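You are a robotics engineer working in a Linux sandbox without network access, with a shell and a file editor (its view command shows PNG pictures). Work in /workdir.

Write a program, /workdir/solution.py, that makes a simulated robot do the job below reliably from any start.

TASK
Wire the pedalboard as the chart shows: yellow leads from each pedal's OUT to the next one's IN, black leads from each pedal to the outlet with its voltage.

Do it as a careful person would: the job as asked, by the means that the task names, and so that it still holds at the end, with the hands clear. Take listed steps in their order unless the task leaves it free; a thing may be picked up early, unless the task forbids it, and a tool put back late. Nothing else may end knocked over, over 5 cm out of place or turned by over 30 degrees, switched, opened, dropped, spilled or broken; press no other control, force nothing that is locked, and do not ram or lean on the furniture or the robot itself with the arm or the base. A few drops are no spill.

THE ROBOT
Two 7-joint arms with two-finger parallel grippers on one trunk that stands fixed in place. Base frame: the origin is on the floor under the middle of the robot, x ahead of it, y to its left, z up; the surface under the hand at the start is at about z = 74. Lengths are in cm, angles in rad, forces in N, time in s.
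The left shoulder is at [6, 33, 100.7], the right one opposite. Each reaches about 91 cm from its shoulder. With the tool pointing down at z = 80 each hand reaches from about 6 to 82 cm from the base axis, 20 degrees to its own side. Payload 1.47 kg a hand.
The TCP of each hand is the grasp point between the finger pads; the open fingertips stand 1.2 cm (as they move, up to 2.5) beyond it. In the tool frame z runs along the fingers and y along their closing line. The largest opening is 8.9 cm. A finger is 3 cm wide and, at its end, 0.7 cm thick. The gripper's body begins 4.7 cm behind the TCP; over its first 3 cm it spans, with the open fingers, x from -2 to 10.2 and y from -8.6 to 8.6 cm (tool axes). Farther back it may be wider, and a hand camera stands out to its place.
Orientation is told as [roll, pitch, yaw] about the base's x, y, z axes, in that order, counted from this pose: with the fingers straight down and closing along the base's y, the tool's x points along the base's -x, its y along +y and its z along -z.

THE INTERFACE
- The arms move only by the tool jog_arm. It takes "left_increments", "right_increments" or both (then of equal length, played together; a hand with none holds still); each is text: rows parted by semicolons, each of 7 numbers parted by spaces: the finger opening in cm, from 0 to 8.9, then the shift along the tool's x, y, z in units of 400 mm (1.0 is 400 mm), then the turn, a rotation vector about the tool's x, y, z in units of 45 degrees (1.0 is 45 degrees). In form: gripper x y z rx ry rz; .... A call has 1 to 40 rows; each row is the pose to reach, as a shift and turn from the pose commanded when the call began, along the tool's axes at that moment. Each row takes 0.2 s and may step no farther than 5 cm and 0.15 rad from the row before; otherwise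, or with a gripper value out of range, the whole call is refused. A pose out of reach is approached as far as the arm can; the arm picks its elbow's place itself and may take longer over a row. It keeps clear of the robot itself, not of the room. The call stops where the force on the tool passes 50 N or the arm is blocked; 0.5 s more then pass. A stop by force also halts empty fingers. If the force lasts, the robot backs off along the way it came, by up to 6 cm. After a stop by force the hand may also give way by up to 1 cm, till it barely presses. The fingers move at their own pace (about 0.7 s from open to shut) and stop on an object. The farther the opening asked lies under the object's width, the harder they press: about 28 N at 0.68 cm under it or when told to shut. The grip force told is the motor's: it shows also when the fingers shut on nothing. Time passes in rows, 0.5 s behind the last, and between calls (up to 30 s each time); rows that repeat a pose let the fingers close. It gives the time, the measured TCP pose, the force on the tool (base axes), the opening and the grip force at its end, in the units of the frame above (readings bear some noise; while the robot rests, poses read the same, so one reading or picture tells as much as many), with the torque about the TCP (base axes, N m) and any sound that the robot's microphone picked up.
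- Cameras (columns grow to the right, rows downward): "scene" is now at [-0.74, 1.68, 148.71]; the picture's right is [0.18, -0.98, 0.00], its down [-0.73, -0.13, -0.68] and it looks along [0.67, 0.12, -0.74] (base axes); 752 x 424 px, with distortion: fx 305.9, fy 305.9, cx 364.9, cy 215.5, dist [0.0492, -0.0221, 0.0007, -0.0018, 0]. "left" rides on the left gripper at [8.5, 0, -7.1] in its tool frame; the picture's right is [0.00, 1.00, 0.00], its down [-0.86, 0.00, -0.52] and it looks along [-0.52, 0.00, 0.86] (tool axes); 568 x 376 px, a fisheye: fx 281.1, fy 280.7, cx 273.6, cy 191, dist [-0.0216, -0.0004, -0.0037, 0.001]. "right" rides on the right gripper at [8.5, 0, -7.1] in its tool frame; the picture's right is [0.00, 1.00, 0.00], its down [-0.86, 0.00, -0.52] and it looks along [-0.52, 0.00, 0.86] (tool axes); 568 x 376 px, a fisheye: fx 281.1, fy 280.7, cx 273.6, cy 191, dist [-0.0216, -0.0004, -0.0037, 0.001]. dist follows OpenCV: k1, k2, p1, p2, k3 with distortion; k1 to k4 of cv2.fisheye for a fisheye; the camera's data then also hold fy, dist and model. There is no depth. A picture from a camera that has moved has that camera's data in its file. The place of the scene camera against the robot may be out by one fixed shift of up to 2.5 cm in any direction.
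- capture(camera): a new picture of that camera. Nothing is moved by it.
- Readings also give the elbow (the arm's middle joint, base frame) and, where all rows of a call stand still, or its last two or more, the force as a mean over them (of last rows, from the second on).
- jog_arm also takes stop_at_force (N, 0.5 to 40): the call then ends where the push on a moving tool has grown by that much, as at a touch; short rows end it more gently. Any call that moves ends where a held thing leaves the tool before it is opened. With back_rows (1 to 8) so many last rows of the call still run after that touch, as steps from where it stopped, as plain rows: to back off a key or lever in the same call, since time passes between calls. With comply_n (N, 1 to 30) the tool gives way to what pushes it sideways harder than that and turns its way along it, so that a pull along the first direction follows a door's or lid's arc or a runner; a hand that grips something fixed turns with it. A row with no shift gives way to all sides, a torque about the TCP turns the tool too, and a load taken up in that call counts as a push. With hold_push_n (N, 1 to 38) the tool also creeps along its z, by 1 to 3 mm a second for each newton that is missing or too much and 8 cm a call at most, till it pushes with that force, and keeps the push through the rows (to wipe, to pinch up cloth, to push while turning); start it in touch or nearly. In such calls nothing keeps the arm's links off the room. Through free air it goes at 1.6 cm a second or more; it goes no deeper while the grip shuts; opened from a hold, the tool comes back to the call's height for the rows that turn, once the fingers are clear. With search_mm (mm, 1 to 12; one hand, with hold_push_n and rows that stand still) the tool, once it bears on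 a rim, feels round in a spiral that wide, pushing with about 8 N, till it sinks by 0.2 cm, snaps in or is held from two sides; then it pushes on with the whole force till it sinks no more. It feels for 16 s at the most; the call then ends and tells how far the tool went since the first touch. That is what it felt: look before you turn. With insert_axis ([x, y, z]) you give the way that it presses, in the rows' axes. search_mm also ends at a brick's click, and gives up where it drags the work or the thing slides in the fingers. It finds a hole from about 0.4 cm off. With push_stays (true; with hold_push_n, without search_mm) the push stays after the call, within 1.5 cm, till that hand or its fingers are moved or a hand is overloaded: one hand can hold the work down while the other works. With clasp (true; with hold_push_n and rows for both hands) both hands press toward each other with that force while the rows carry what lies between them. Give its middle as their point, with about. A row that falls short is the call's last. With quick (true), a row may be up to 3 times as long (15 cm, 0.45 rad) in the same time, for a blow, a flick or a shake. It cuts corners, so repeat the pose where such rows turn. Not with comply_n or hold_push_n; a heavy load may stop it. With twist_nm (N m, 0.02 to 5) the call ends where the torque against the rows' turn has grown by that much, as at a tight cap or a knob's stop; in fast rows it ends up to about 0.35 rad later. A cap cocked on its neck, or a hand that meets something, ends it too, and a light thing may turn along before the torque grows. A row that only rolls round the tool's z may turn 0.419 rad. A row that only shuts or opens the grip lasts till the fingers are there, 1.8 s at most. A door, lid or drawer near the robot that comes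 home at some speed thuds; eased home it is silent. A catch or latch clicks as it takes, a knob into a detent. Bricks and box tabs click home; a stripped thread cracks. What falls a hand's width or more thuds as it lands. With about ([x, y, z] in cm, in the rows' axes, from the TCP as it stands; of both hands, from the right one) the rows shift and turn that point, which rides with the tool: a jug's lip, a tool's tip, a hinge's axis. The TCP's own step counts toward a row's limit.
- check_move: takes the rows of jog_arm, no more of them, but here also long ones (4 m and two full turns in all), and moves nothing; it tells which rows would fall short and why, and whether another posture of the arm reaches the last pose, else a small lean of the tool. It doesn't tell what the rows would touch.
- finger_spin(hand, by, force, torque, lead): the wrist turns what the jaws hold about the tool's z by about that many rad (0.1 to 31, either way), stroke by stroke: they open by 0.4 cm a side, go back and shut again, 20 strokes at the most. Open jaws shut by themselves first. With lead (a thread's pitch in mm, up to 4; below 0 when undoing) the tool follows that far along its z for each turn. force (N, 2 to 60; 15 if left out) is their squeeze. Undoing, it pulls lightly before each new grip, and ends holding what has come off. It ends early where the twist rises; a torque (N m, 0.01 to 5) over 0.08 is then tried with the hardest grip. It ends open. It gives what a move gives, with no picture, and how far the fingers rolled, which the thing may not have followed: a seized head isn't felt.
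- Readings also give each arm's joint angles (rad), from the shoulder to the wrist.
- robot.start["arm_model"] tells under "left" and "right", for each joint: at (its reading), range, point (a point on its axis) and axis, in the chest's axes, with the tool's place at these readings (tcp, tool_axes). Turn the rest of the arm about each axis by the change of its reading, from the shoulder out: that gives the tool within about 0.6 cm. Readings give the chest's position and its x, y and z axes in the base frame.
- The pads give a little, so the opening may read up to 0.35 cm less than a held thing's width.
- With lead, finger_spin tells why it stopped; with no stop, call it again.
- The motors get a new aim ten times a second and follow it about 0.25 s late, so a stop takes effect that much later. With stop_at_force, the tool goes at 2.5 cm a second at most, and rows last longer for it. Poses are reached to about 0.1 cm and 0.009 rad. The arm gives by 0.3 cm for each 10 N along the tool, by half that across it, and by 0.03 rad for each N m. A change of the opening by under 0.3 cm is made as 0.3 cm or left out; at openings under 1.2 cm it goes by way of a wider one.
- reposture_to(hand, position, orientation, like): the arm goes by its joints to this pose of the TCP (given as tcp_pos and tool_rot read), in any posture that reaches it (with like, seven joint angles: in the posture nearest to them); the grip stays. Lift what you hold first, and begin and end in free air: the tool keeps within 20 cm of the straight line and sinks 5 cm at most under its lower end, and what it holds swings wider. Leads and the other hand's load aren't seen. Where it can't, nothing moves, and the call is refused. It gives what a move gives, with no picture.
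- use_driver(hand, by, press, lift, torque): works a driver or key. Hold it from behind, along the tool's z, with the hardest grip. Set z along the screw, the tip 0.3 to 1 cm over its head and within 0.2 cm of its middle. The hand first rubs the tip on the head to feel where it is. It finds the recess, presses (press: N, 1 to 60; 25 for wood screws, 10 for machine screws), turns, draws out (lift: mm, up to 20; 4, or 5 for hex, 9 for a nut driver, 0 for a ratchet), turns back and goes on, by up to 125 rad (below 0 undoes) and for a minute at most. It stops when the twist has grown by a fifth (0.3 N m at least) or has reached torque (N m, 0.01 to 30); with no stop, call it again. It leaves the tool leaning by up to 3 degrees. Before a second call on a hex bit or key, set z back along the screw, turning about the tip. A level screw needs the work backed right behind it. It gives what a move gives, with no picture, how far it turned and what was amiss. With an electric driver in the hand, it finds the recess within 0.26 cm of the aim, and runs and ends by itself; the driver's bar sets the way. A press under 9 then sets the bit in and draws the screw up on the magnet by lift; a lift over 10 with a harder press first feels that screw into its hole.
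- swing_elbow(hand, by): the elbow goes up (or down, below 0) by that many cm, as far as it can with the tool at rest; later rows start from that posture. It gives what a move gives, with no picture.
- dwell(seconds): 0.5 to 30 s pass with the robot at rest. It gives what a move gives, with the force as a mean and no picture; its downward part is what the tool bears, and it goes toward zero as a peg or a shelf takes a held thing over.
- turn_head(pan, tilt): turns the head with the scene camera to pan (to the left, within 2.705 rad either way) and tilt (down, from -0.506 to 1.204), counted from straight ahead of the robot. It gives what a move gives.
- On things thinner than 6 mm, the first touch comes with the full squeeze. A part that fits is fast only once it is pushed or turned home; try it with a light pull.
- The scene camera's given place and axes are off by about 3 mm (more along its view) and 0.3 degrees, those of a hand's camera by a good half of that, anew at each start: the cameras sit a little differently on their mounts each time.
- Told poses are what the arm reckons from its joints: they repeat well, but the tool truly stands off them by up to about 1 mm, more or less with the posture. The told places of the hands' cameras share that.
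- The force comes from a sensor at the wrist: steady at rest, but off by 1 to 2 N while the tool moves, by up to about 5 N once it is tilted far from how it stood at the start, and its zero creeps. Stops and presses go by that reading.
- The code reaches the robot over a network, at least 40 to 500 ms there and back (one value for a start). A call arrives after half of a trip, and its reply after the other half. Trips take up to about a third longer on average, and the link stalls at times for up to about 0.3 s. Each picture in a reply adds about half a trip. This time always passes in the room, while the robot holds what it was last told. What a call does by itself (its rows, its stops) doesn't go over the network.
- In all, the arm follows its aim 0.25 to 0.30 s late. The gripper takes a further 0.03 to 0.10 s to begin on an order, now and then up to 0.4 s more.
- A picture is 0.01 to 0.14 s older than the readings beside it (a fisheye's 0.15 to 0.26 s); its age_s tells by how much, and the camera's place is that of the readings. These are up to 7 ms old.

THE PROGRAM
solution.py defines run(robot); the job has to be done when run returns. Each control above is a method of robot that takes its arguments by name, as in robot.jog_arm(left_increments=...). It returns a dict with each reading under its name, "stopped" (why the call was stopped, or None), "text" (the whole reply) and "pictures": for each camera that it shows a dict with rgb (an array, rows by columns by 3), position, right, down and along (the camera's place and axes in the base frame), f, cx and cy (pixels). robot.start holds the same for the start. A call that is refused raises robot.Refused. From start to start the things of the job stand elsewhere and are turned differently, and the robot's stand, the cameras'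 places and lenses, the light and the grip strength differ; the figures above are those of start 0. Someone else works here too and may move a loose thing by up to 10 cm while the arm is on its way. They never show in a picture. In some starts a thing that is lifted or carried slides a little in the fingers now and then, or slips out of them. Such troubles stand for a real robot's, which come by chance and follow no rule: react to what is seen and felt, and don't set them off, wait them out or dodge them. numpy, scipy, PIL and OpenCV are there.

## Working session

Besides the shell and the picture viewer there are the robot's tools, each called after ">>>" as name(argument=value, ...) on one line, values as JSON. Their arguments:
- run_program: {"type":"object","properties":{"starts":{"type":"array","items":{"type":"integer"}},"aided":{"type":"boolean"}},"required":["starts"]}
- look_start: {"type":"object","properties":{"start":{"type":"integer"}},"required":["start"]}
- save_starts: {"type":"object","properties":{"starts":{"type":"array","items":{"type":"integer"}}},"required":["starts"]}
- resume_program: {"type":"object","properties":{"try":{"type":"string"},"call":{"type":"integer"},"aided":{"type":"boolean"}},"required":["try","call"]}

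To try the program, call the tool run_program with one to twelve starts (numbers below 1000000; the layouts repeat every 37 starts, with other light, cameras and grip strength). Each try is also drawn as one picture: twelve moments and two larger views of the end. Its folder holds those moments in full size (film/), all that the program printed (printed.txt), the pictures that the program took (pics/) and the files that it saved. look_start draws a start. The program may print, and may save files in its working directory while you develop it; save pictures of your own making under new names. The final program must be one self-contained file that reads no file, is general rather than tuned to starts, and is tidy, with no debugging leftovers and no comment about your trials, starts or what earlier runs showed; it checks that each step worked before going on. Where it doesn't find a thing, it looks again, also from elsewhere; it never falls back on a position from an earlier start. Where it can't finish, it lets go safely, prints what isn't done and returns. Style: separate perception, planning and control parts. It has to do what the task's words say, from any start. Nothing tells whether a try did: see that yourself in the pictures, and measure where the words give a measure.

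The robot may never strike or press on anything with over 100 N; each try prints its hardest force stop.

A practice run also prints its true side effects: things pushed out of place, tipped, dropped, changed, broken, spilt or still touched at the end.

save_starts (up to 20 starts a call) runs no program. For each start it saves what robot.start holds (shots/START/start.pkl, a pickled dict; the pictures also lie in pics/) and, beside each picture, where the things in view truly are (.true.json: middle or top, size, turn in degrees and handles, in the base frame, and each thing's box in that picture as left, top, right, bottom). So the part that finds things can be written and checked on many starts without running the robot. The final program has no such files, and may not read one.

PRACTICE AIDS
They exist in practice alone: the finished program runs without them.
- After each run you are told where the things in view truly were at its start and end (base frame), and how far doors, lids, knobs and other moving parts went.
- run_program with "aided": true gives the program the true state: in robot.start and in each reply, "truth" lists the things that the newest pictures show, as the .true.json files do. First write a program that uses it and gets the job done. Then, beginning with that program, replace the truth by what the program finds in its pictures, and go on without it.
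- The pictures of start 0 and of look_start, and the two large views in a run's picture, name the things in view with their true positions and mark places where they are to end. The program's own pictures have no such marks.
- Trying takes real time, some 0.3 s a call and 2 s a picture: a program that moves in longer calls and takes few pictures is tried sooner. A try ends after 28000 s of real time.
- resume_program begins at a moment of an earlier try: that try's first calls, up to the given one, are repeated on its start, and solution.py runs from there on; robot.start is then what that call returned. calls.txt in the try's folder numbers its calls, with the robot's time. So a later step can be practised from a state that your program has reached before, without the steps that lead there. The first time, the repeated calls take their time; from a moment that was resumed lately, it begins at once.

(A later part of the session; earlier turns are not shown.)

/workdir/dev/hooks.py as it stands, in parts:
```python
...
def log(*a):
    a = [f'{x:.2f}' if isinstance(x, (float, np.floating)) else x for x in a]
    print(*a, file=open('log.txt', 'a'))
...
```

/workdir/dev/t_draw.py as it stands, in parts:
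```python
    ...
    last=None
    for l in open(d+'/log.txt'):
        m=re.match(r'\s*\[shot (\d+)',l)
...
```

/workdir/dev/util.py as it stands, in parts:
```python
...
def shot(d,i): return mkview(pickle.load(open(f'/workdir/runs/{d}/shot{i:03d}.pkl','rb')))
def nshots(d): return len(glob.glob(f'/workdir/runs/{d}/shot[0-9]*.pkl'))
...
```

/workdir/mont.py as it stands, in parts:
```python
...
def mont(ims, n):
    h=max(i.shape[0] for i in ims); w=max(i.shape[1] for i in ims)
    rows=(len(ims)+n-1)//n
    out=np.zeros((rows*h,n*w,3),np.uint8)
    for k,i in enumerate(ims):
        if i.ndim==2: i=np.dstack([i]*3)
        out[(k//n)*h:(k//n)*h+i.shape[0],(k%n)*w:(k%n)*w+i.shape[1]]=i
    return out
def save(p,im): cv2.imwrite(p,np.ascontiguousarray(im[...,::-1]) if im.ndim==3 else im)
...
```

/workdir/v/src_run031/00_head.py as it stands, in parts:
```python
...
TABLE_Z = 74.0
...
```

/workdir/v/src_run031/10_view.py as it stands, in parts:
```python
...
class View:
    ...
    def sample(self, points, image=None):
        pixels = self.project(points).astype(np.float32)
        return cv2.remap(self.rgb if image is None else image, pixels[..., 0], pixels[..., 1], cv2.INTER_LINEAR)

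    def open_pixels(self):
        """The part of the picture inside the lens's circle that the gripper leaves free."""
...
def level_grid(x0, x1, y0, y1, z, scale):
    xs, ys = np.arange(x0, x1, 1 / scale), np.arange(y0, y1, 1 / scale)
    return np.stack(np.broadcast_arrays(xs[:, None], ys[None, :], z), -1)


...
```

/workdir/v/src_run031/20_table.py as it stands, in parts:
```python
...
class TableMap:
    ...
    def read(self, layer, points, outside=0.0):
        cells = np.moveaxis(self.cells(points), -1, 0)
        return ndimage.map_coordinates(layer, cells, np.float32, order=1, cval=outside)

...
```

>>> run_program(starts=[35,39,40,41,43,45,46,47])

```text
start 35: the program ran to its end; ended at 3479 s after 2207 calls; force stops 0; side effects: none; picture: runs/031_start35/film.png
truly, at the start (base frame, cm): patch lead middle [49.7, 14.0, 74.3]; patch plug middle [45.7, 22.8, 74.7], turned -10.0 degrees; patch plug middle [49.6, 23.6, 74.7], turned -18.0 degrees; patch lead middle [60.8, -3.3, 74.3]; patch plug middle [55.0, 4.3, 74.7], turned 2.0 degrees; patch plug middle [58.7, 6.0, 74.7], turned -5.0 degrees; patch lead middle [55.6, -25.5, 74.3]; patch plug middle [55.2, -16.5, 74.7], turned -12.0 degrees; patch plug middle [59.2, -16.4, 74.7], turned -30.0 degrees; power lead middle [66.5, 48.2, 74.1]; power plug middle [59.0, 41.5, 74.6], turned 120.0 degrees; power plug middle [56.9, 44.9, 74.6], turned 120.0 degrees; power lead middle [70.7, 23.8, 74.3]; power plug middle [60.7, 22.4, 74.6], turned 67.0 degrees; power plug middle [61.0, 26.4, 74.6], turned -29.0 degrees; power lead middle [69.4, -25.2, 74.2]
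truly, at the end (base frame, cm): patch lead middle [47.9, 25.7, 74.3]; patch plug middle [42.1, 33.5, 74.7], turned -154.0 degrees; patch plug middle [49.4, 35.8, 74.7], turned -176.0 degrees; patch lead middle [46.1, 29.5, 75.1]; patch plug middle [55.6, 34.1, 74.7], turned -46.0 degrees; patch plug middle [54.3, 22.6, 74.7], turned -104.0 degrees; patch lead middle [56.6, -11.9, 77.8]; patch plug middle [65.5, -11.7, 78.7], turned -113.0 degrees; patch plug middle [65.5, -15.7, 78.7], turned -91.0 degrees; power lead middle [66.5, 48.2, 74.1]; power plug middle [59.0, 41.5, 74.6], turned 120.0 degrees; power plug middle [56.9, 44.9, 74.6], turned 120.0 degrees; power lead middle [62.4, 24.1, 74.3]; power plug middle [56.4, 14.9, 74.7], turned -93.0 degrees; power plug middle [50.7, 29.3, 75.1], turned -94.0 degrees; power lead middle [56.0, -9.8, 77.8]
Not done: the patch lead from FUZZ OUT to PHASER IN.
Not done: the patch lead from PHASER OUT to DELAY IN.
Not done: the power lead from FUZZ 9V to POWER 9V.
Not done: the power lead from PHASER 18V to POWER 18V.

start 39: the program ran to its end; ended at 1030 s after 525 calls; force stops 0; side effects: none; picture: runs/031_start39/film.png
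truly, at the start (base frame, cm): patch lead middle [51.9, 24.3, 74.3]; patch plug middle [51.3, 33.9, 74.7], turned -27.0 degrees; patch plug middle [55.2, 33.3, 74.7], turned -45.0 degrees; patch lead middle [47.9, -0.6, 74.3]; patch plug middle [46.7, 8.9, 74.7], turned -24.0 degrees; patch plug middle [50.6, 8.6, 74.7], turned -41.0 degrees; patch lead middle [53.6, -28.7, 74.3]; patch plug middle [51.2, -19.6, 74.7], turned -7.0 degrees; patch plug middle [55.2, -19.2, 74.7], turned -112.0 degrees; power lead middle [69.1, 41.7, 74.3]; power plug middle [59.0, 40.6, 74.6], turned 67.0 degrees; power plug middle [59.4, 44.6, 74.6], turned -31.0 degrees; power lead middle [74.5, 31.7, 74.2]; power plug middle [64.2, 31.8, 74.6], turned 66.0 degrees; power plug middle [65.6, 35.5, 74.6], turned -100.0 degrees; power lead middle [71.7, -21.9, 74.3]
truly, at the end (base frame, cm): patch lead middle [61.8, 19.9, 77.8]; patch plug middle [71.0, 22.2, 78.7], turned 92.0 degrees; patch plug middle [71.2, 18.2, 78.7], turned 95.0 degrees; patch lead middle [63.7, 2.8, 77.2]; patch plug middle [71.2, 11.8, 78.7], turned 93.0 degrees; patch plug middle [71.8, -5.6, 78.7], turned -96.0 degrees; patch lead middle [62.8, -13.8, 77.4]; patch plug middle [71.9, -12.1, 78.7], turned 92.0 degrees; patch plug middle [72.0, -16.1, 78.7], turned 138.0 degrees; power lead middle [69.2, 7.5, 81.1]; power plug middle [70.3, 4.6, 78.6], turned -79.0 degrees; power plug middle [70.2, 15.0, 78.7], turned -156.0 degrees; power lead middle [61.8, 16.0, 76.2]; power plug middle [70.0, 25.4, 78.7], turned 114.0 degrees; power plug middle [70.4, 7.7, 78.7], turned -180.0 degrees; power lead middle [62.8, -10.3, 76.1]

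start 40: the program ran to its end; ended at 1141 s after 551 calls; force stops 0; side effects: none; picture: runs/031_start40/film.png
truly, at the start (base frame, cm): patch lead middle [54.2, 35.6, 74.3]; patch plug middle [52.2, 44.0, 74.7], turned 4.0 degrees; patch plug middle [56.0, 45.2, 74.7], turned -118.0 degrees; patch lead middle [47.8, 2.3, 74.3]; patch plug middle [49.9, 11.6, 74.7], turned -38.0 degrees; patch plug middle [53.6, 9.9, 74.7], turned -32.0 degrees; patch lead middle [49.0, -13.2, 74.3]; patch plug middle [44.8, -5.4, 74.7], turned 17.0 degrees; patch plug middle [48.3, -3.4, 74.8], turned -14.0 degrees; power lead middle [76.4, 55.0, 74.2]; power plug middle [67.8, 49.6, 74.6], turned 93.0 degrees; power plug middle [66.4, 53.3, 74.6], turned -22.0 degrees; power lead middle [67.9, 34.6, 74.2]; power plug middle [57.8, 34.2, 74.6], turned 79.0 degrees; power plug middle [58.5, 38.0, 74.6], turned -89.0 degrees; power lead middle [62.0, -8.9, 74.2]
truly, at the end (base frame, cm): patch lead middle [56.2, 31.9, 76.9]; patch plug middle [64.6, 31.6, 78.7], turned 91.0 degrees; patch plug middle [64.7, 27.6, 78.7], turned 99.0 degrees; patch lead middle [57.0, 12.4, 77.2]; patch plug middle [64.7, 21.2, 78.7], turned 92.0 degrees; patch plug middle [64.8, 3.8, 78.7], turned -99.0 degrees; patch lead middle [56.1, -2.6, 77.5]; patch plug middle [64.8, -2.7, 78.7], turned 91.0 degrees; patch plug middle [64.9, -6.7, 78.7], turned -106.0 degrees; power lead middle [55.1, 19.1, 77.0]; power plug middle [63.7, 14.1, 78.7], turned 92.0 degrees; power plug middle [63.6, 24.4, 78.7], turned -99.0 degrees; power lead middle [55.7, 25.7, 76.6]; power plug middle [63.7, 17.1, 78.7], turned 93.0 degrees; power plug middle [63.6, 34.8, 78.7], turned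 -89.0 degrees; power lead middle [55.3, -0.8, 76.3]

start 41: the program ran to its end; ended at 1138 s after 579 calls; force stops 0; side effects: none; picture: runs/031_start41/film.png
truly, at the start (base frame, cm): patch lead middle [33.9, 35.7, 74.3]; patch plug middle [36.4, 45.0, 74.7], turned -46.0 degrees; patch plug middle [40.0, 43.1, 74.7], turned -77.0 degrees; patch lead middle [51.9, 19.2, 74.3]; patch plug middle [49.1, 28.4, 74.7], turned -14.0 degrees; patch plug middle [53.1, 28.7, 74.7], turned -32.0 degrees; patch lead middle [46.9, -16.8, 74.3]; patch plug middle [42.7, -8.2, 74.7], turned -8.0 degrees; patch plug middle [46.6, -7.2, 74.7], turned -18.0 degrees; power lead middle [71.8, 48.6, 74.3]; power plug middle [62.0, 51.1, 74.6], turned 46.0 degrees; power plug middle [63.8, 54.7, 74.6], turned -57.0 degrees; power lead middle [62.8, 41.8, 74.2]; power plug middle [53.8, 36.7, 74.6], turned 90.0 degrees; power plug middle [53.6, 40.7, 74.6], turned -86.0 degrees; power lead middle [63.6, -15.7, 74.2]
truly, at the end (base frame, cm): patch lead middle [49.6, 30.0, 77.2]; patch plug middle [58.8, 32.2, 78.7], turned 91.0 degrees; patch plug middle [58.8, 28.2, 78.7], turned 154.0 degrees; patch lead middle [51.1, 13.2, 77.2]; patch plug middle [58.9, 21.7, 78.7], turned -98.0 degrees; patch plug middle [58.8, 4.3, 78.7], turned -91.0 degrees; patch lead middle [49.6, -4.3, 77.8]; patch plug middle [58.9, -2.1, 78.7], turned 91.0 degrees; patch plug middle [58.9, -6.1, 78.7], turned -98.0 degrees; power lead middle [49.6, 19.2, 77.0]; power plug middle [57.8, 25.0, 78.7], turned -90.0 degrees; power plug middle [57.9, 14.5, 78.7], turned -89.0 degrees; power lead middle [50.8, 24.3, 77.6]; power plug middle [57.8, 17.6, 78.7], turned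 -108.0 degrees; power plug middle [57.9, 35.3, 78.7], turned 84.0 degrees; power lead middle [49.6, 0.3, 76.1]

start 43: the program ran to its end; ended at 1099 s after 535 calls; force stops 0; side effects: none; picture: runs/031_start43/film.png
truly, at the start (base frame, cm): patch lead middle [46.8, 5.0, 74.3]; patch plug middle [49.2, 14.2, 74.7], turned -48.0 degrees; patch plug middle [52.8, 12.4, 74.7], turned -60.0 degrees; patch lead middle [48.5, -9.0, 74.3]; patch plug middle [48.8, 0.6, 74.7], turned -27.0 degrees; patch plug middle [52.7, -0.4, 74.7], turned -23.0 degrees; patch lead middle [54.4, -22.6, 74.3]; patch plug middle [49.3, -15.0, 74.8], turned 0.0 degrees; patch plug middle [52.7, -13.0, 74.7], turned -121.0 degrees; power lead middle [56.9, 35.5, 74.3]; power plug middle [46.8, 36.3, 74.6], turned 56.0 degrees; power plug middle [47.9, 40.2, 74.6], turned -42.0 degrees; power lead middle [64.1, 27.3, 74.3]; power plug middle [54.5, 24.1, 74.6], turned 79.0 degrees; power plug middle [54.0, 28.1, 74.6], turned 32.0 degrees; power lead middle [67.2, -29.3, 74.2]
truly, at the end (base frame, cm): patch lead middle [58.1, 15.5, 77.5]; patch plug middle [67.4, 17.3, 78.7], turned 88.0 degrees; patch plug middle [67.3, 13.3, 78.7], turned 94.0 degrees; patch lead middle [58.9, -1.4, 77.0]; patch plug middle [67.0, 6.9, 78.7], turned 89.0 degrees; patch plug middle [66.0, -10.5, 78.7], turned -100.0 degrees; patch lead middle [56.8, -17.1, 77.2]; patch plug middle [65.7, -16.9, 78.7], turned 89.0 degrees; patch plug middle [65.6, -20.9, 78.7], turned 141.0 degrees; power lead middle [57.7, 5.2, 76.5]; power plug middle [65.6, -0.2, 78.7], turned -95.0 degrees; power plug middle [66.1, 10.2, 78.7], turned 90.0 degrees; power lead middle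 [60.3, 11.8, 77.9]; power plug middle [65.7, 2.9, 78.7], turned -109.0 degrees; power plug middle [66.6, 20.6, 78.7], turned 93.0 degrees; power lead middle [58.5, -12.4, 77.4]

start 45: the program ran to its end; ended at 1036 s after 536 calls; force stops 0; side effects: none; picture: runs/031_start45/film.png
truly, at the start (base frame, cm): patch lead middle [43.9, 24.1, 74.3]; patch plug middle [45.9, 33.5, 74.7], turned -43.0 degrees; patch plug middle [49.6, 31.8, 74.7], turned -61.0 degrees; patch lead middle [58.3, 16.3, 74.3]; patch plug middle [57.0, 25.8, 74.7], turned -23.0 degrees; patch plug middle [61.0, 25.5, 74.7], turned -41.0 degrees; patch lead middle [41.1, -14.7, 74.3]; patch plug middle [40.8, -5.1, 74.7], turned -29.0 degrees; patch plug middle [44.7, -5.8, 74.7], turned -46.0 degrees; power lead middle [54.9, 50.0, 74.3]; power plug middle [46.0, 45.1, 74.6], turned 90.0 degrees; power plug middle [44.8, 48.9, 74.6], turned -8.0 degrees; power lead middle [67.4, 41.0, 74.3]; power plug middle [57.6, 38.4, 74.6], turned 76.0 degrees; power plug middle [57.4, 42.4, 74.6], turned -22.0 degrees; power lead middle [63.6, -9.5, 74.3]
truly, at the end (base frame, cm): patch lead middle [55.6, 24.8, 77.8]; patch plug middle [64.9, 26.9, 78.7], turned 91.0 degrees; patch plug middle [64.9, 22.9, 78.7], turned 123.0 degrees; patch lead middle [57.3, 7.9, 77.2]; patch plug middle [64.9, 16.5, 78.7], turned -110.0 degrees; patch plug middle [65.1, -0.9, 78.7], turned -91.0 degrees; patch lead middle [55.9, -9.6, 77.3]; patch plug middle [65.1, -7.4, 78.7], turned 92.0 degrees; patch plug middle [65.0, -11.4, 78.7], turned 175.0 degrees; power lead middle [55.2, 14.1, 77.4]; power plug middle [63.9, 19.7, 78.7], turned 96.0 degrees; power plug middle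 [64.0, 9.3, 78.7], turned -89.0 degrees; power lead middle [55.3, 21.3, 76.4]; power plug middle [63.8, 30.1, 78.7], turned 99.0 degrees; power plug middle [63.9, 12.5, 78.7], turned 101.0 degrees; power lead middle [56.9, -4.1, 77.2]

start 46: the program ran to its end; ended at 1210 s after 550 calls; force stops 0; side effects: none; picture: runs/031_start46/film.png
truly, at the start (base frame, cm): patch lead middle [53.0, 34.7, 74.3]; patch plug middle [50.0, 43.8, 74.7], turned -13.0 degrees; patch plug middle [54.0, 44.2, 74.7], turned -31.0 degrees; patch lead middle [47.8, 13.9, 74.3]; patch plug middle [51.0, 22.9, 74.7], turned -51.0 degrees; patch plug middle [54.4, 20.8, 74.7], turned -68.0 degrees; patch lead middle [60.1, -9.7, 74.3]; patch plug middle [60.4, -0.3, 74.7], turned -23.0 degrees; patch plug middle [64.3, -1.0, 74.7], turned -166.0 degrees; power lead middle [75.8, 60.0, 74.2]; power plug middle [66.7, 55.5, 74.6], turned 88.0 degrees; power plug middle [65.7, 59.4, 74.6], turned -28.0 degrees; power lead middle [69.8, 31.5, 74.3]; power plug middle [60.4, 35.1, 74.6], turned 40.0 degrees; power plug middle [62.5, 38.5, 74.6], turned -58.0 degrees; power lead middle [73.8, -14.6, 74.2]
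truly, at the end (base frame, cm): patch lead middle [59.9, 35.2, 76.8]; patch plug middle [68.8, 37.2, 78.7], turned 91.0 degrees; patch plug middle [68.9, 33.2, 78.7], turned 124.0 degrees; patch lead middle [61.1, 18.0, 77.3]; patch plug middle [68.9, 26.8, 78.7], turned 91.0 degrees; patch plug middle [68.9, 9.3, 78.7], turned -101.0 degrees; patch lead middle [59.6, 1.6, 77.9]; patch plug middle [68.9, 2.9, 78.7], turned -100.0 degrees; patch plug middle [68.9, -1.1, 78.7], turned -91.0 degrees; power lead middle [59.8, 22.9, 77.3]; power plug middle [67.9, 30.0, 78.7], turned -116.0 degrees; power plug middle [67.8, 19.6, 78.7], turned -92.0 degrees; power lead middle [60.3, 31.5, 77.3]; power plug middle [67.8, 22.6, 78.7], turned -100.0 degrees; power plug middle [67.9, 40.4, 78.7], turned -148.0 degrees; power lead middle [59.3, 4.4, 76.4]

start 47: the program ran to its end; ended at 1363 s after 666 calls; force stops 0; side effects: none; picture: runs/031_start47/film.png
truly, at the start (base frame, cm): patch lead middle [45.4, 14.9, 74.3]; patch plug middle [47.5, 24.2, 74.7], turned -44.0 degrees; patch plug middle [51.1, 22.5, 74.7], turned -62.0 degrees; patch lead middle [58.8, 3.2, 74.3]; patch plug middle [57.5, 12.7, 74.7], turned -27.0 degrees; patch plug middle [61.5, 12.4, 74.7], turned -34.0 degrees; patch lead middle [55.2, -14.2, 74.4]; patch plug middle [55.8, -6.3, 74.7], turned -66.0 degrees; patch plug middle [59.8, -5.9, 74.7], turned -7.0 degrees; power lead middle [64.6, 42.3, 74.3]; power plug middle [54.5, 42.8, 74.6], turned -70.0 degrees; power plug middle [55.5, 46.7, 74.6], turned -87.0 degrees; power lead middle [71.8, 38.2, 74.4]; power plug middle [62.7, 33.6, 74.6], turned -72.0 degrees; power plug middle [61.6, 38.0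, 74.6], turned -87.0 degrees; power lead middle [68.0, -16.1, 74.2]
truly, at the end (base frame, cm): patch lead middle [57.4, 27.2, 77.8]; patch plug middle [66.9, 28.0, 78.7], turned 83.0 degrees; patch plug middle [66.4, 24.0, 78.7], turned 87.0 degrees; patch lead middle [56.9, 9.1, 77.1]; patch plug middle [65.4, 17.7, 78.7], turned 83.0 degrees; patch plug middle [63.0, 0.4, 78.7], turned 95.0 degrees; patch lead middle [54.5, -4.1, 77.0]; patch plug middle [62.3, -6.0, 78.7], turned 83.0 degrees; patch plug middle [61.7, -9.9, 78.7], turned 86.0 degrees; power lead middle [62.1, 16.8, 78.7]; power plug middle [63.6, 10.7, 78.7], turned -98.0 degrees; power plug middle [65.0, 21.0, 78.7], turned -128.0 degrees; power lead middle [56.8, 23.8, 76.3]; power plug middle [66.4, 31.3, 78.7], turned 102.0 degrees; power plug middle [64.0, 13.8, 78.7], turned -103.0 degrees; power lead middle [53.6, -3.7, 75.9]
```

```bash
cd /workdir; python -m dev.t_end 031_start35 031_start39 031_start40 031_start41 031_start43 031_start45 031_start46 031_start47; python dev/hl.py 031_start35 | sed -E 's/RUNIN \[[^g]*//' | cut -c1-220 | head -70
```

```text
 #0c3 ORDER 2 [('FUZZ OUT', 22), ('PHASER OUT', 0), ('DELAY OUT', 
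== FUZZ OUT, PHASER IN
 a0 #3c11 F4(-11,1) l H0.01 g1.40:NO
 a1 #12c37 F4(-10,1) l H0.00 g1.40:NO
 a2 #21c63 F4(-10,1) l TUG(-9,-3>-13,-3)
 a3 #29c89 F4(-15,0) l Hnone
 a4 #37c110 F1(-14,-0)notwin l Hnone
 a5 #41c121 F4(-15,1) l TUG(-13,-4>-15,-8)
 a6 #49c147 F4(-9,-2) l Hnone
 a7 #57c168 F4(-9,-2) l H0.00 g1.40:2.25 g1.40:NO
 a8 #67c198 F2(-6,17) l Hnone
 a9 #69c205 F1(-16,19)notwin l Hnone
 a10 #71c212 F1(-16,19)notwin l Hnone
 a11 #73c219 F1(-16,19)notwin l TUG(-14,9>-13,22)
 a12 #75c231 F2(-6,21) l Hnone
 a13 #79c242 F2(-7,22)notwin l Hnone
 a14 #83c253 F2(-7,22)notwin l Hnone
 a15 #87c264 F1(-9,37)notwin l Hnone
== PHASER OUT, DELAY IN
 a0 #90c273 F2(-7,21)notwin l Hnone
 a1 #92c280 F2(-7,21)notwin l Hnone
 a2 #94c287 F2(-7,21)notwin l TUG(-16,25>-19,20) SHIFT None
 a3 #96c294 F2(-7,21)notwin l TUG(-16,25>-19,16)
 a4 #98c306 F3(-11,-21) r H0.00 g1.40:2.03 g1.40:2.15 SNAP
 a5 #104c348 M(-11,26)h0.6 8/7 M(-9,16)h-0.1 13/-8 M(-12,-1)h-1.2 2/13 M(-14,33)h1.6 10/5  nograsp TUG(-13,7>-16,-0) SHIFT None
 a6 #109c361 M(-11,26)h0.6 8/8 M- M(-12,-1)h-1.2 2/15  l H0.00 g1.40:NO
 a7 #114c377 M(-11,26)h0.7 8/7 M- M(-12,-1)h-1.2 2/14 M(-14,32)h1.6 14/1  nograsp TUG(-14,12>-17,5) SHIFT None
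 a8 #119c390 M(-11,26)h0.7 9/6 M(-9,16)h-0.1 13/-8 M(-12,-1)h-1.2 2/13  l H0.00 g1.40:NO
 a9 #124c406 M(-9,16)h-0.1 14/-9 M(-9,16)h-0.1 13/-8 M(-11,-1)h-1.1 2/13 M(-14,32)h1.6 113/-10  nograsp TUG(-13,6>-12,-3) SHIFT None
 a10 #129c419 M(-11,-1)h-1.1 2/13  l TUG(-12,-0>-7,-6) SHIFT None
 a11 #131c426 M(-11,26)h0.7 8/7 M(-9,16)h-0.1 13/-8 M(-11,-1)h-1.2 2/14  l TUG(-11,-1>-11,-8) SHIFT None
 a12 #135c438 ANEW PHASER OUT True POP@448 g1.40:NO NOT SEATED [('PHASER OUT', Kind(name='patch', pin=3.0, pin_r NOT SEATED [('PHASER OUT', Kind(name='patch', pin=3.0, pin_r
 a13 #139c464 F3(-11,-0) l Hnone
 a14 #143c477 F3(-6,7) l Hnone
 a15 #147c490 F3(-11,0) l Hnone
== DELAY OUT, REVERB IN
 a0 #151c504 F3(-6,7) r H0.00 g1.40:2.19 g1.40:2.23 SNAP
 a1 #155c539 M(-4,-15)h-3.1 16/-1 M- M(-2,-14)h0.9 3/20  nograsp TUG(-11,-17>-17,-21)
 a2 #160c557 M(-15,-25)h-1.3 2/23  r H0.00 g1.40:2.19 g1.37:2.05 SNAP
== FUZZ 9V, POWER 9V
 a0 #164c593 F1(-1,19)notwin nograsp TUG(-4,20>-10,33)
 a1 #169c611 F1(-1,20)notwin nograsp TUGNone
 a2 #170c613 F1(-1,20)notwin nograsp TUGNone
 a3 #171c615 F1(-1,19)notwin nograsp TUG(-4,20>-11,11) STOP@628[ the held thing left the tool;]
 a4 #176c633 F1(-1,19)notwin nograsp TUG(-4,19>-13,7)
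 a5 #181c651 F1(-1,19)notwin nograsp TUG(-4,19>-13,2)
 a6 #186c670 F1(-1,18)notwin l TUG(-4,18>-11,11)
 a7 #191c688 F1(-1,18)notwin nograsp TUG(-4,18>-10,20)
 a8 #196c706 F1(-1,18)notwin nograsp TUG(-4,18>-15,12)
 a9 #201c724 F1(-2,18)notwin nograsp TUG(-4,19>-18,36)
 a10 #203c736 F2(-1,18)notwin nograsp TUG(-4,18>-9,5)
 a11 #208c754 F1(-2,18)notwin nograsp TUG(-4,17>-15,12) SHIFT None
 a12 #213c767 F1(-1,18)notwin nograsp TUG(-4,17>-13,7) SHIFT None
 a13 #218c780 F1(-8,41)notwin l Hnone
 a14 #222c791 F1(-1,18)notwin nograsp TUG(-4,17>-12,3) SHIFT None
 a15 #227c804 F1(-1,18)notwin nograsp TUG(-4,17>-11,32) SHIFT None
== REVERB 24V, POWER 24V
 a0 #232c818 F4(-6,-32) r H0.00 g1.19:2.03 hoist LANDING [-19. 4.] g1.19:1.96 SNAP
 a1 #236c856 M(-19,4)h2.0 3/22  l Hnone
 a2 #238c865 M(-18,4)h2.0 3/22  l H0.00 g1.19:NO
 a3 #241c879 M(-18,4)h2.1 3/22  l TUG(-15,-1>-18,-11) SHIFT None
 a4 #243c888 M(-18,4)h2.1 3/22  l TUG(-11,-6>-20,-16)
 a5 #245c900 M(-19,-4)h1.6 2/23  r H0.00 g1.19:2.13 g1.19:2.22 SNAP
== PHASER 18V, POWER 18V
 a0 #249c931 F1(-1,18)notwin nograsp TUG(-4,17>-11,19)
 a1 #254c949 F1(-1,18)notwin nograsp TUG(-4,17>-18,1) SHIFT None
 a2 #259c962 F1(-1,18)notwin nograsp TUG(-4,17>-11,11) SHIFT None
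 a3 #264c975 F1(-1,18)notwin nograsp TUG(-4,17>-15,12) SHIFT None
 a4 #269c988 F1(-2,18)notwin nograsp TUG(-4,17>-18,6) SHIFT None
 a5 #274c1001 F2(-11,-43) r H0.00 g1.19:2.14 SETDOWN [-17. -19.]
```

View /workdir/v/a.png

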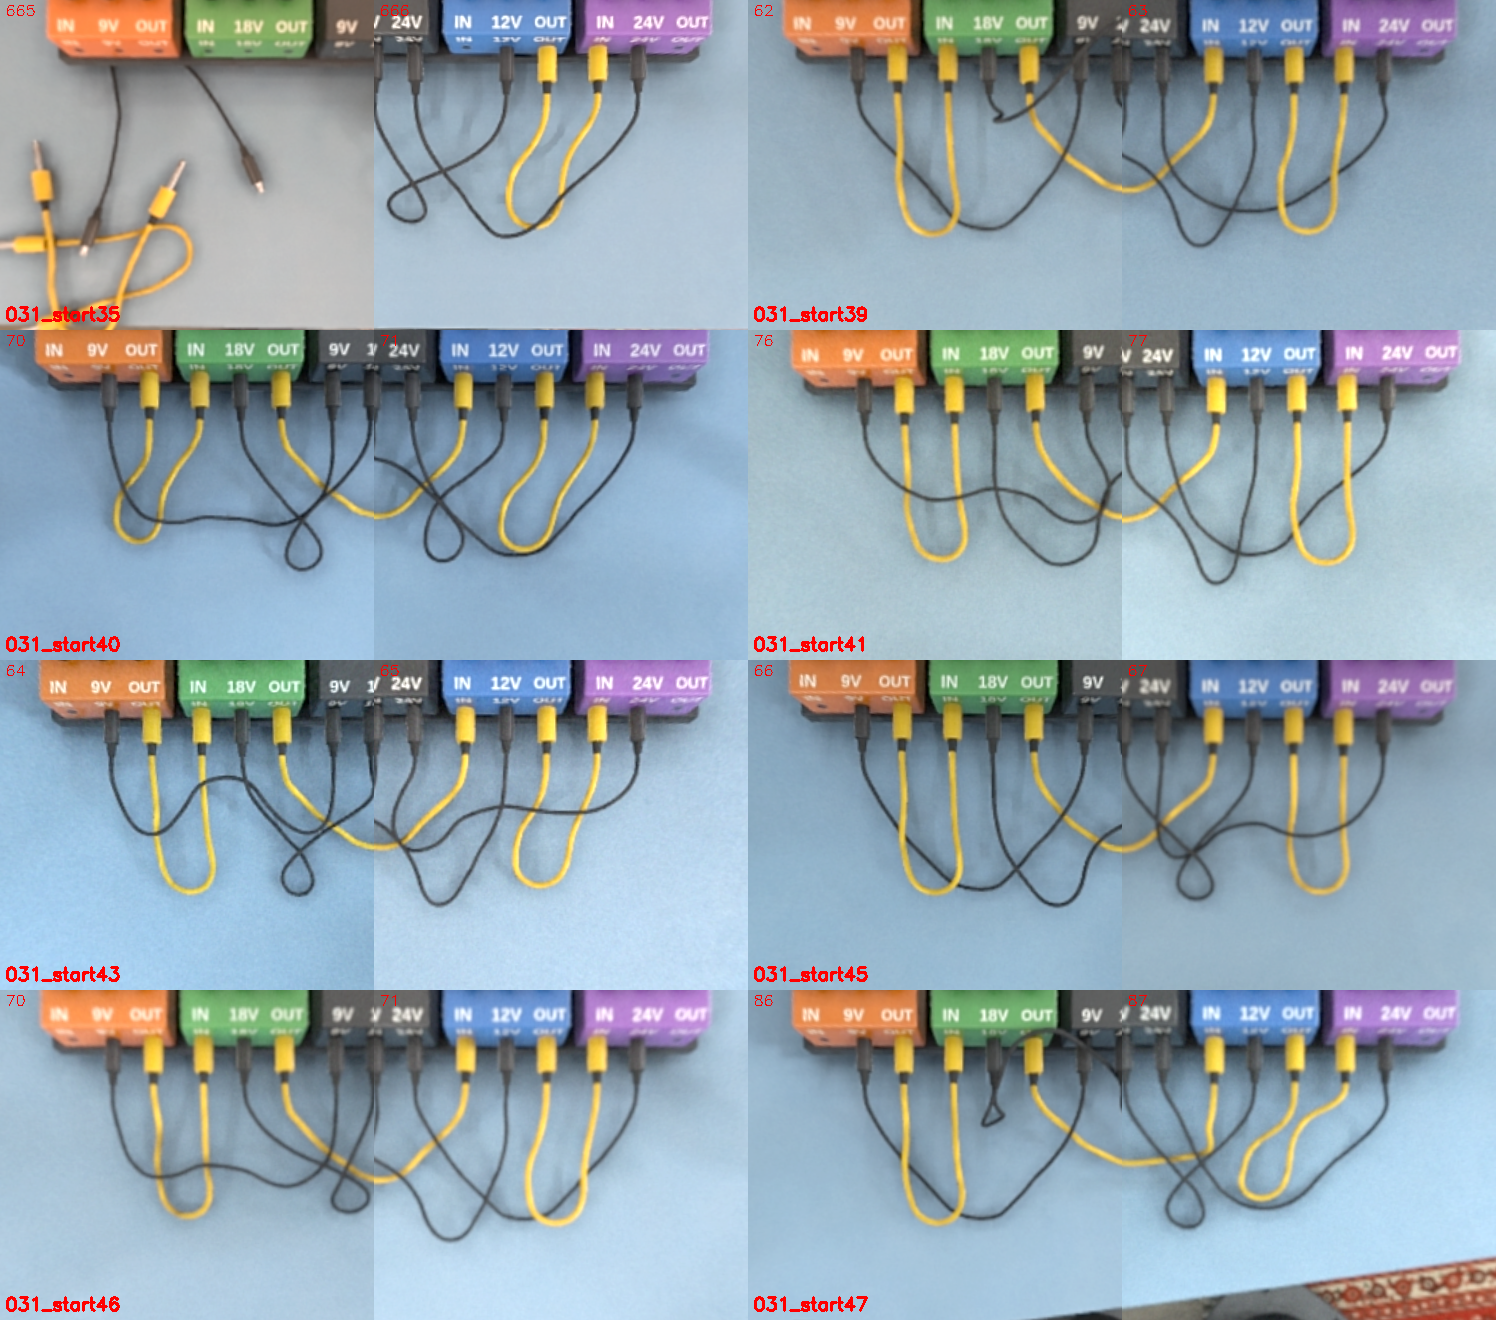

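```bash
cd /workdir && cat > dev/t_cast.py <<'E'
from dev.util import *
import os
rows=[]
for d in sorted(glob.glob('runs/0[23][0-9]_start*')):
    n=os.path.basename(d)
    if nshots(n)<3: continue
    try: a=[shot(n,0),shot(n,1)]
    except Exception: continue
    out=[]
    for v in a:
        px=v.rgb[150:230,200:360].reshape(-1,3); r,g,b=np.median(px,0)
        out.append((round(float((b-r)/(b+r+20)),3),int(r),int(g),int(b)))
    rows.append((n,out))
seen=set()
for n,o in sorted(rows,key=lambda r:min(x[0] for x in r[1])):
    if n[4:] in seen: continue
    seen.add(n[4:]); print(n,o)
E
python -m dev.t_cast | head -50; ls shots | wc -l
```

```text
024_start26 [(-0.15, 86, 101, 61), (0.096, 93, 97, 115)]
022_start24 [(-0.141, 71, 93, 51), (0.138, 99, 98, 134)]
026_start49 [(-0.011, 128, 134, 125), (0.081, 127, 136, 151)]
031_start35 [(0.004, 126, 127, 127), (0.093, 117, 133, 143)]
027_start88 [(0.03, 121, 130, 129), (0.11, 115, 138, 146)]
029_start28 [(0.041, 96, 108, 105), (0.121, 106, 127, 138)]
029_start23 [(0.123, 104, 123, 136), (0.062, 103, 112, 118)]
028_start31 [(0.063, 102, 105, 117), (0.112, 89, 92, 114)]
030_start27 [(0.077, 110, 126, 130), (0.068, 106, 125, 123)]
031_start41 [(0.074, 97, 115, 114), (0.122, 116, 135, 151)]
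029_start30 [(0.085, 130, 146, 156), (0.107, 152, 177, 191)]
031_start46 [(0.138, 128, 154, 172), (0.085, 125, 140, 150)]
025_start9 [(0.09, 101, 116, 123), (0.17, 100, 128, 145)]
028_start34 [(0.113, 124, 145, 158), (0.092, 129, 148, 157)]
027_start79 [(0.1, 121, 140, 150), (0.129, 122, 147, 161)]
027_start85 [(0.152, 107, 133, 149), (0.105, 126, 145, 158)]
028_start19 [(0.105, 101, 113, 127), (0.148, 88, 103, 122)]
025_start14 [(0.151, 122, 151, 169), (0.106, 108, 126, 136)]
027_start20 [(0.114, 134, 158, 171), (0.109, 145, 170, 183)]
025_start12 [(0.11, 75, 93, 96), (0.181, 87, 105, 130)]
028_start36 [(0.138, 102, 123, 138), (0.11, 115, 133, 146)]
026_start48 [(0.113, 96, 112, 123), (0.162, 99, 123, 141)]
022_start7 [(0.167, 100, 125, 144), (0.115, 94, 112, 121)]
029_start32 [(0.115, 102, 118, 131), (0.17, 102, 127, 148)]
025_start10 [(0.164, 92, 116, 132), (0.119, 119, 144, 154)]
031_start39 [(0.121, 110, 129, 143), (0.148, 111, 135, 153)]
026_start42 [(0.124, 117, 142, 153), (0.149, 127, 161, 175)]
025_start11 [(0.151, 111, 135, 154), (0.128, 130, 155, 171)]
023_start1 [(0.132, 82, 102, 110), (0.146, 95, 117, 131)]
025_start2 [(0.181, 110, 142, 163), (0.133, 104, 127, 139)]
025_start5 [(0.133, 105, 127, 141), (0.154, 119, 146, 166)]
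029_start22 [(0.151, 111, 139, 154), (0.133, 88, 109, 118)]
025_start8 [(0.137, 97, 117, 131), (0.181, 108, 137, 160)]
031_start43 [(0.216, 101, 135, 162), (0.146, 119, 144, 163)]
025_start6 [(0.158, 110, 138, 155), (0.147, 126, 155, 173)]
025_start4 [(0.151, 69, 89, 97), (0.187, 92, 115, 139)]
031_start45 [(0.172, 98, 124, 143), (0.152, 96, 118, 134)]
022_start0 [(0.181, 126, 157, 186), (0.156, 120, 144, 168)]
029_start25 [(0.162, 96, 116, 137), (0.157, 103, 127, 145)]
031_start47 [(0.165, 109, 136, 156), (0.158, 118, 148, 166)]
025_start15 [(0.162, 124, 149, 176), (0.168, 111, 135, 160)]
025_start3 [(0.165, 89, 113, 128), (0.171, 94, 119, 137)]
026_start51 [(0.197, 96, 124, 148), (0.173, 83, 105, 122)]
031_start40 [(0.192, 87, 110, 133), (0.176, 102, 127, 150)]
029_start29 [(0.198, 87, 114, 135), (0.188, 107, 137, 161)]
37
```

```bash
cd /workdir && python -m dev.t_s 031_start35 0 1 3 10 11 66
```

```text
(no output)
```

View /workdir/v/a.png

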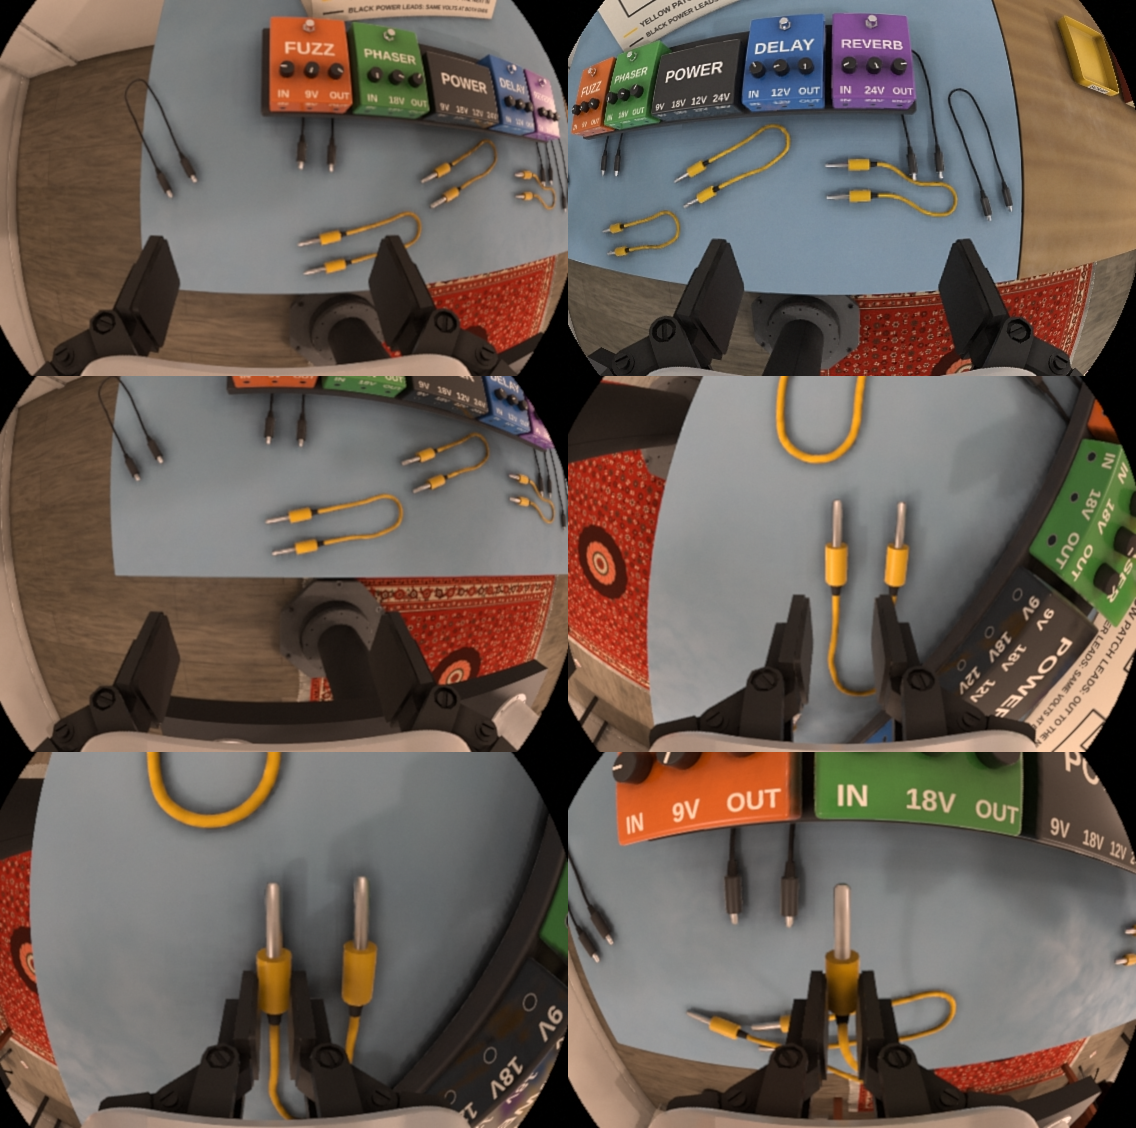

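```bash
cd /workdir && cat > dev/t_cast.py <<'E'
from dev.util import *
import os
ims=[];cols=[];seen=set()
for d in sorted(glob.glob('runs/0[23][0-9]_start*'))[::-1]:
    n=os.path.basename(d)
    if nshots(n)<3 or n[4:] in seen or not open(d+'/log.txt').read(200).lstrip().startswith('1 '): continue
    seen.add(n[4:])
    for i in (0,1):
        v=shot(n,i); y=v.position[1]
        g=level_grid(44,58,y-20,y+20,TABLE_Z,4); im=v.sample(g); ok=v.sample(g,v.open_pixels())>0.99
        c=np.median(im[ok],0); cols.append(c/c[1]); im[~ok]=0
        im=up(im.astype(np.uint8)); cv2.putText(im,f'{n[9:]} {c[0]/c[1]:.2f} {c[2]/c[1]:.2f}',(2,10),0,0.35,(255,0,0),1); ims.append(im)
cols=np.array(cols); print(len(cols),np.median(cols,0),cols.std(0),cols.min(0),cols.max(0))
save('v/a.png',mont(ims,8))
E
python -m dev.t_cast
```

```text
90 [0.83 1.   1.11] [0.04 0.   0.06] [0.75 1.   0.7 ] [0.99 1.   1.21]
```

View /workdir/v/a.png

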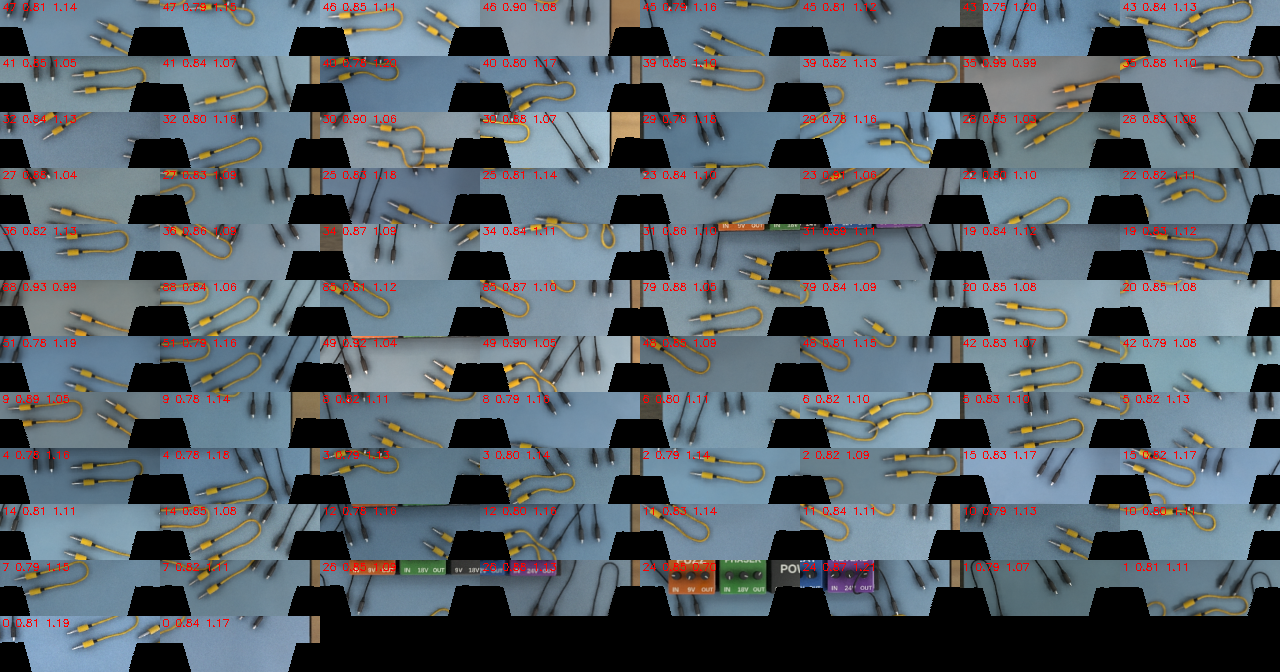

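>>> save_starts(starts=[100,101,102,103,104,105,106,107,108,109,110,111,112,113,114,115,116,117,118,119])

```text
shots/100: start.pkl, pics/000_scene.true.json, pics/000_right.true.json, pics/000_left.true.json
shots/101: start.pkl, pics/000_scene.true.json, pics/000_right.true.json, pics/000_left.true.json
shots/102: start.pkl, pics/000_scene.true.json, pics/000_right.true.json, pics/000_left.true.json
shots/103: start.pkl, pics/000_scene.true.json, pics/000_right.true.json, pics/000_left.true.json
shots/104: start.pkl, pics/000_scene.true.json, pics/000_right.true.json, pics/000_left.true.json
shots/105: start.pkl, pics/000_scene.true.json, pics/000_right.true.json, pics/000_left.true.json
shots/106: start.pkl, pics/000_scene.true.json, pics/000_right.true.json, pics/000_left.true.json
shots/107: start.pkl, pics/000_scene.true.json, pics/000_right.true.json, pics/000_left.true.json
shots/108: start.pkl, pics/000_scene.true.json, pics/000_right.true.json, pics/000_left.true.json
shots/109: start.pkl, pics/000_scene.true.json, pics/000_right.true.json, pics/000_left.true.json
shots/110: start.pkl, pics/000_scene.true.json, pics/000_right.true.json, pics/000_left.true.json
shots/111: start.pkl, pics/000_scene.true.json, pics/000_right.true.json, pics/000_left.true.json
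shots/112: start.pkl, pics/000_scene.true.json, pics/000_right.true.json, pics/000_left.true.json
shots/113: start.pkl, pics/000_scene.true.json, pics/000_right.true.json, pics/000_left.true.json
shots/114: start.pkl, pics/000_scene.true.json, pics/000_right.true.json, pics/000_left.true.json
shots/115: start.pkl, pics/000_scene.true.json, pics/000_right.true.json, pics/000_left.true.json
shots/116: start.pkl, pics/000_scene.true.json, pics/000_right.true.json, pics/000_left.true.json
shots/117: start.pkl, pics/000_scene.true.json, pics/000_right.true.json, pics/000_left.true.json
shots/118: start.pkl, pics/000_scene.true.json, pics/000_right.true.json, pics/000_left.true.json
shots/119: start.pkl, pics/000_scene.true.json, pics/000_right.true.json, pics/000_left.true.json
```

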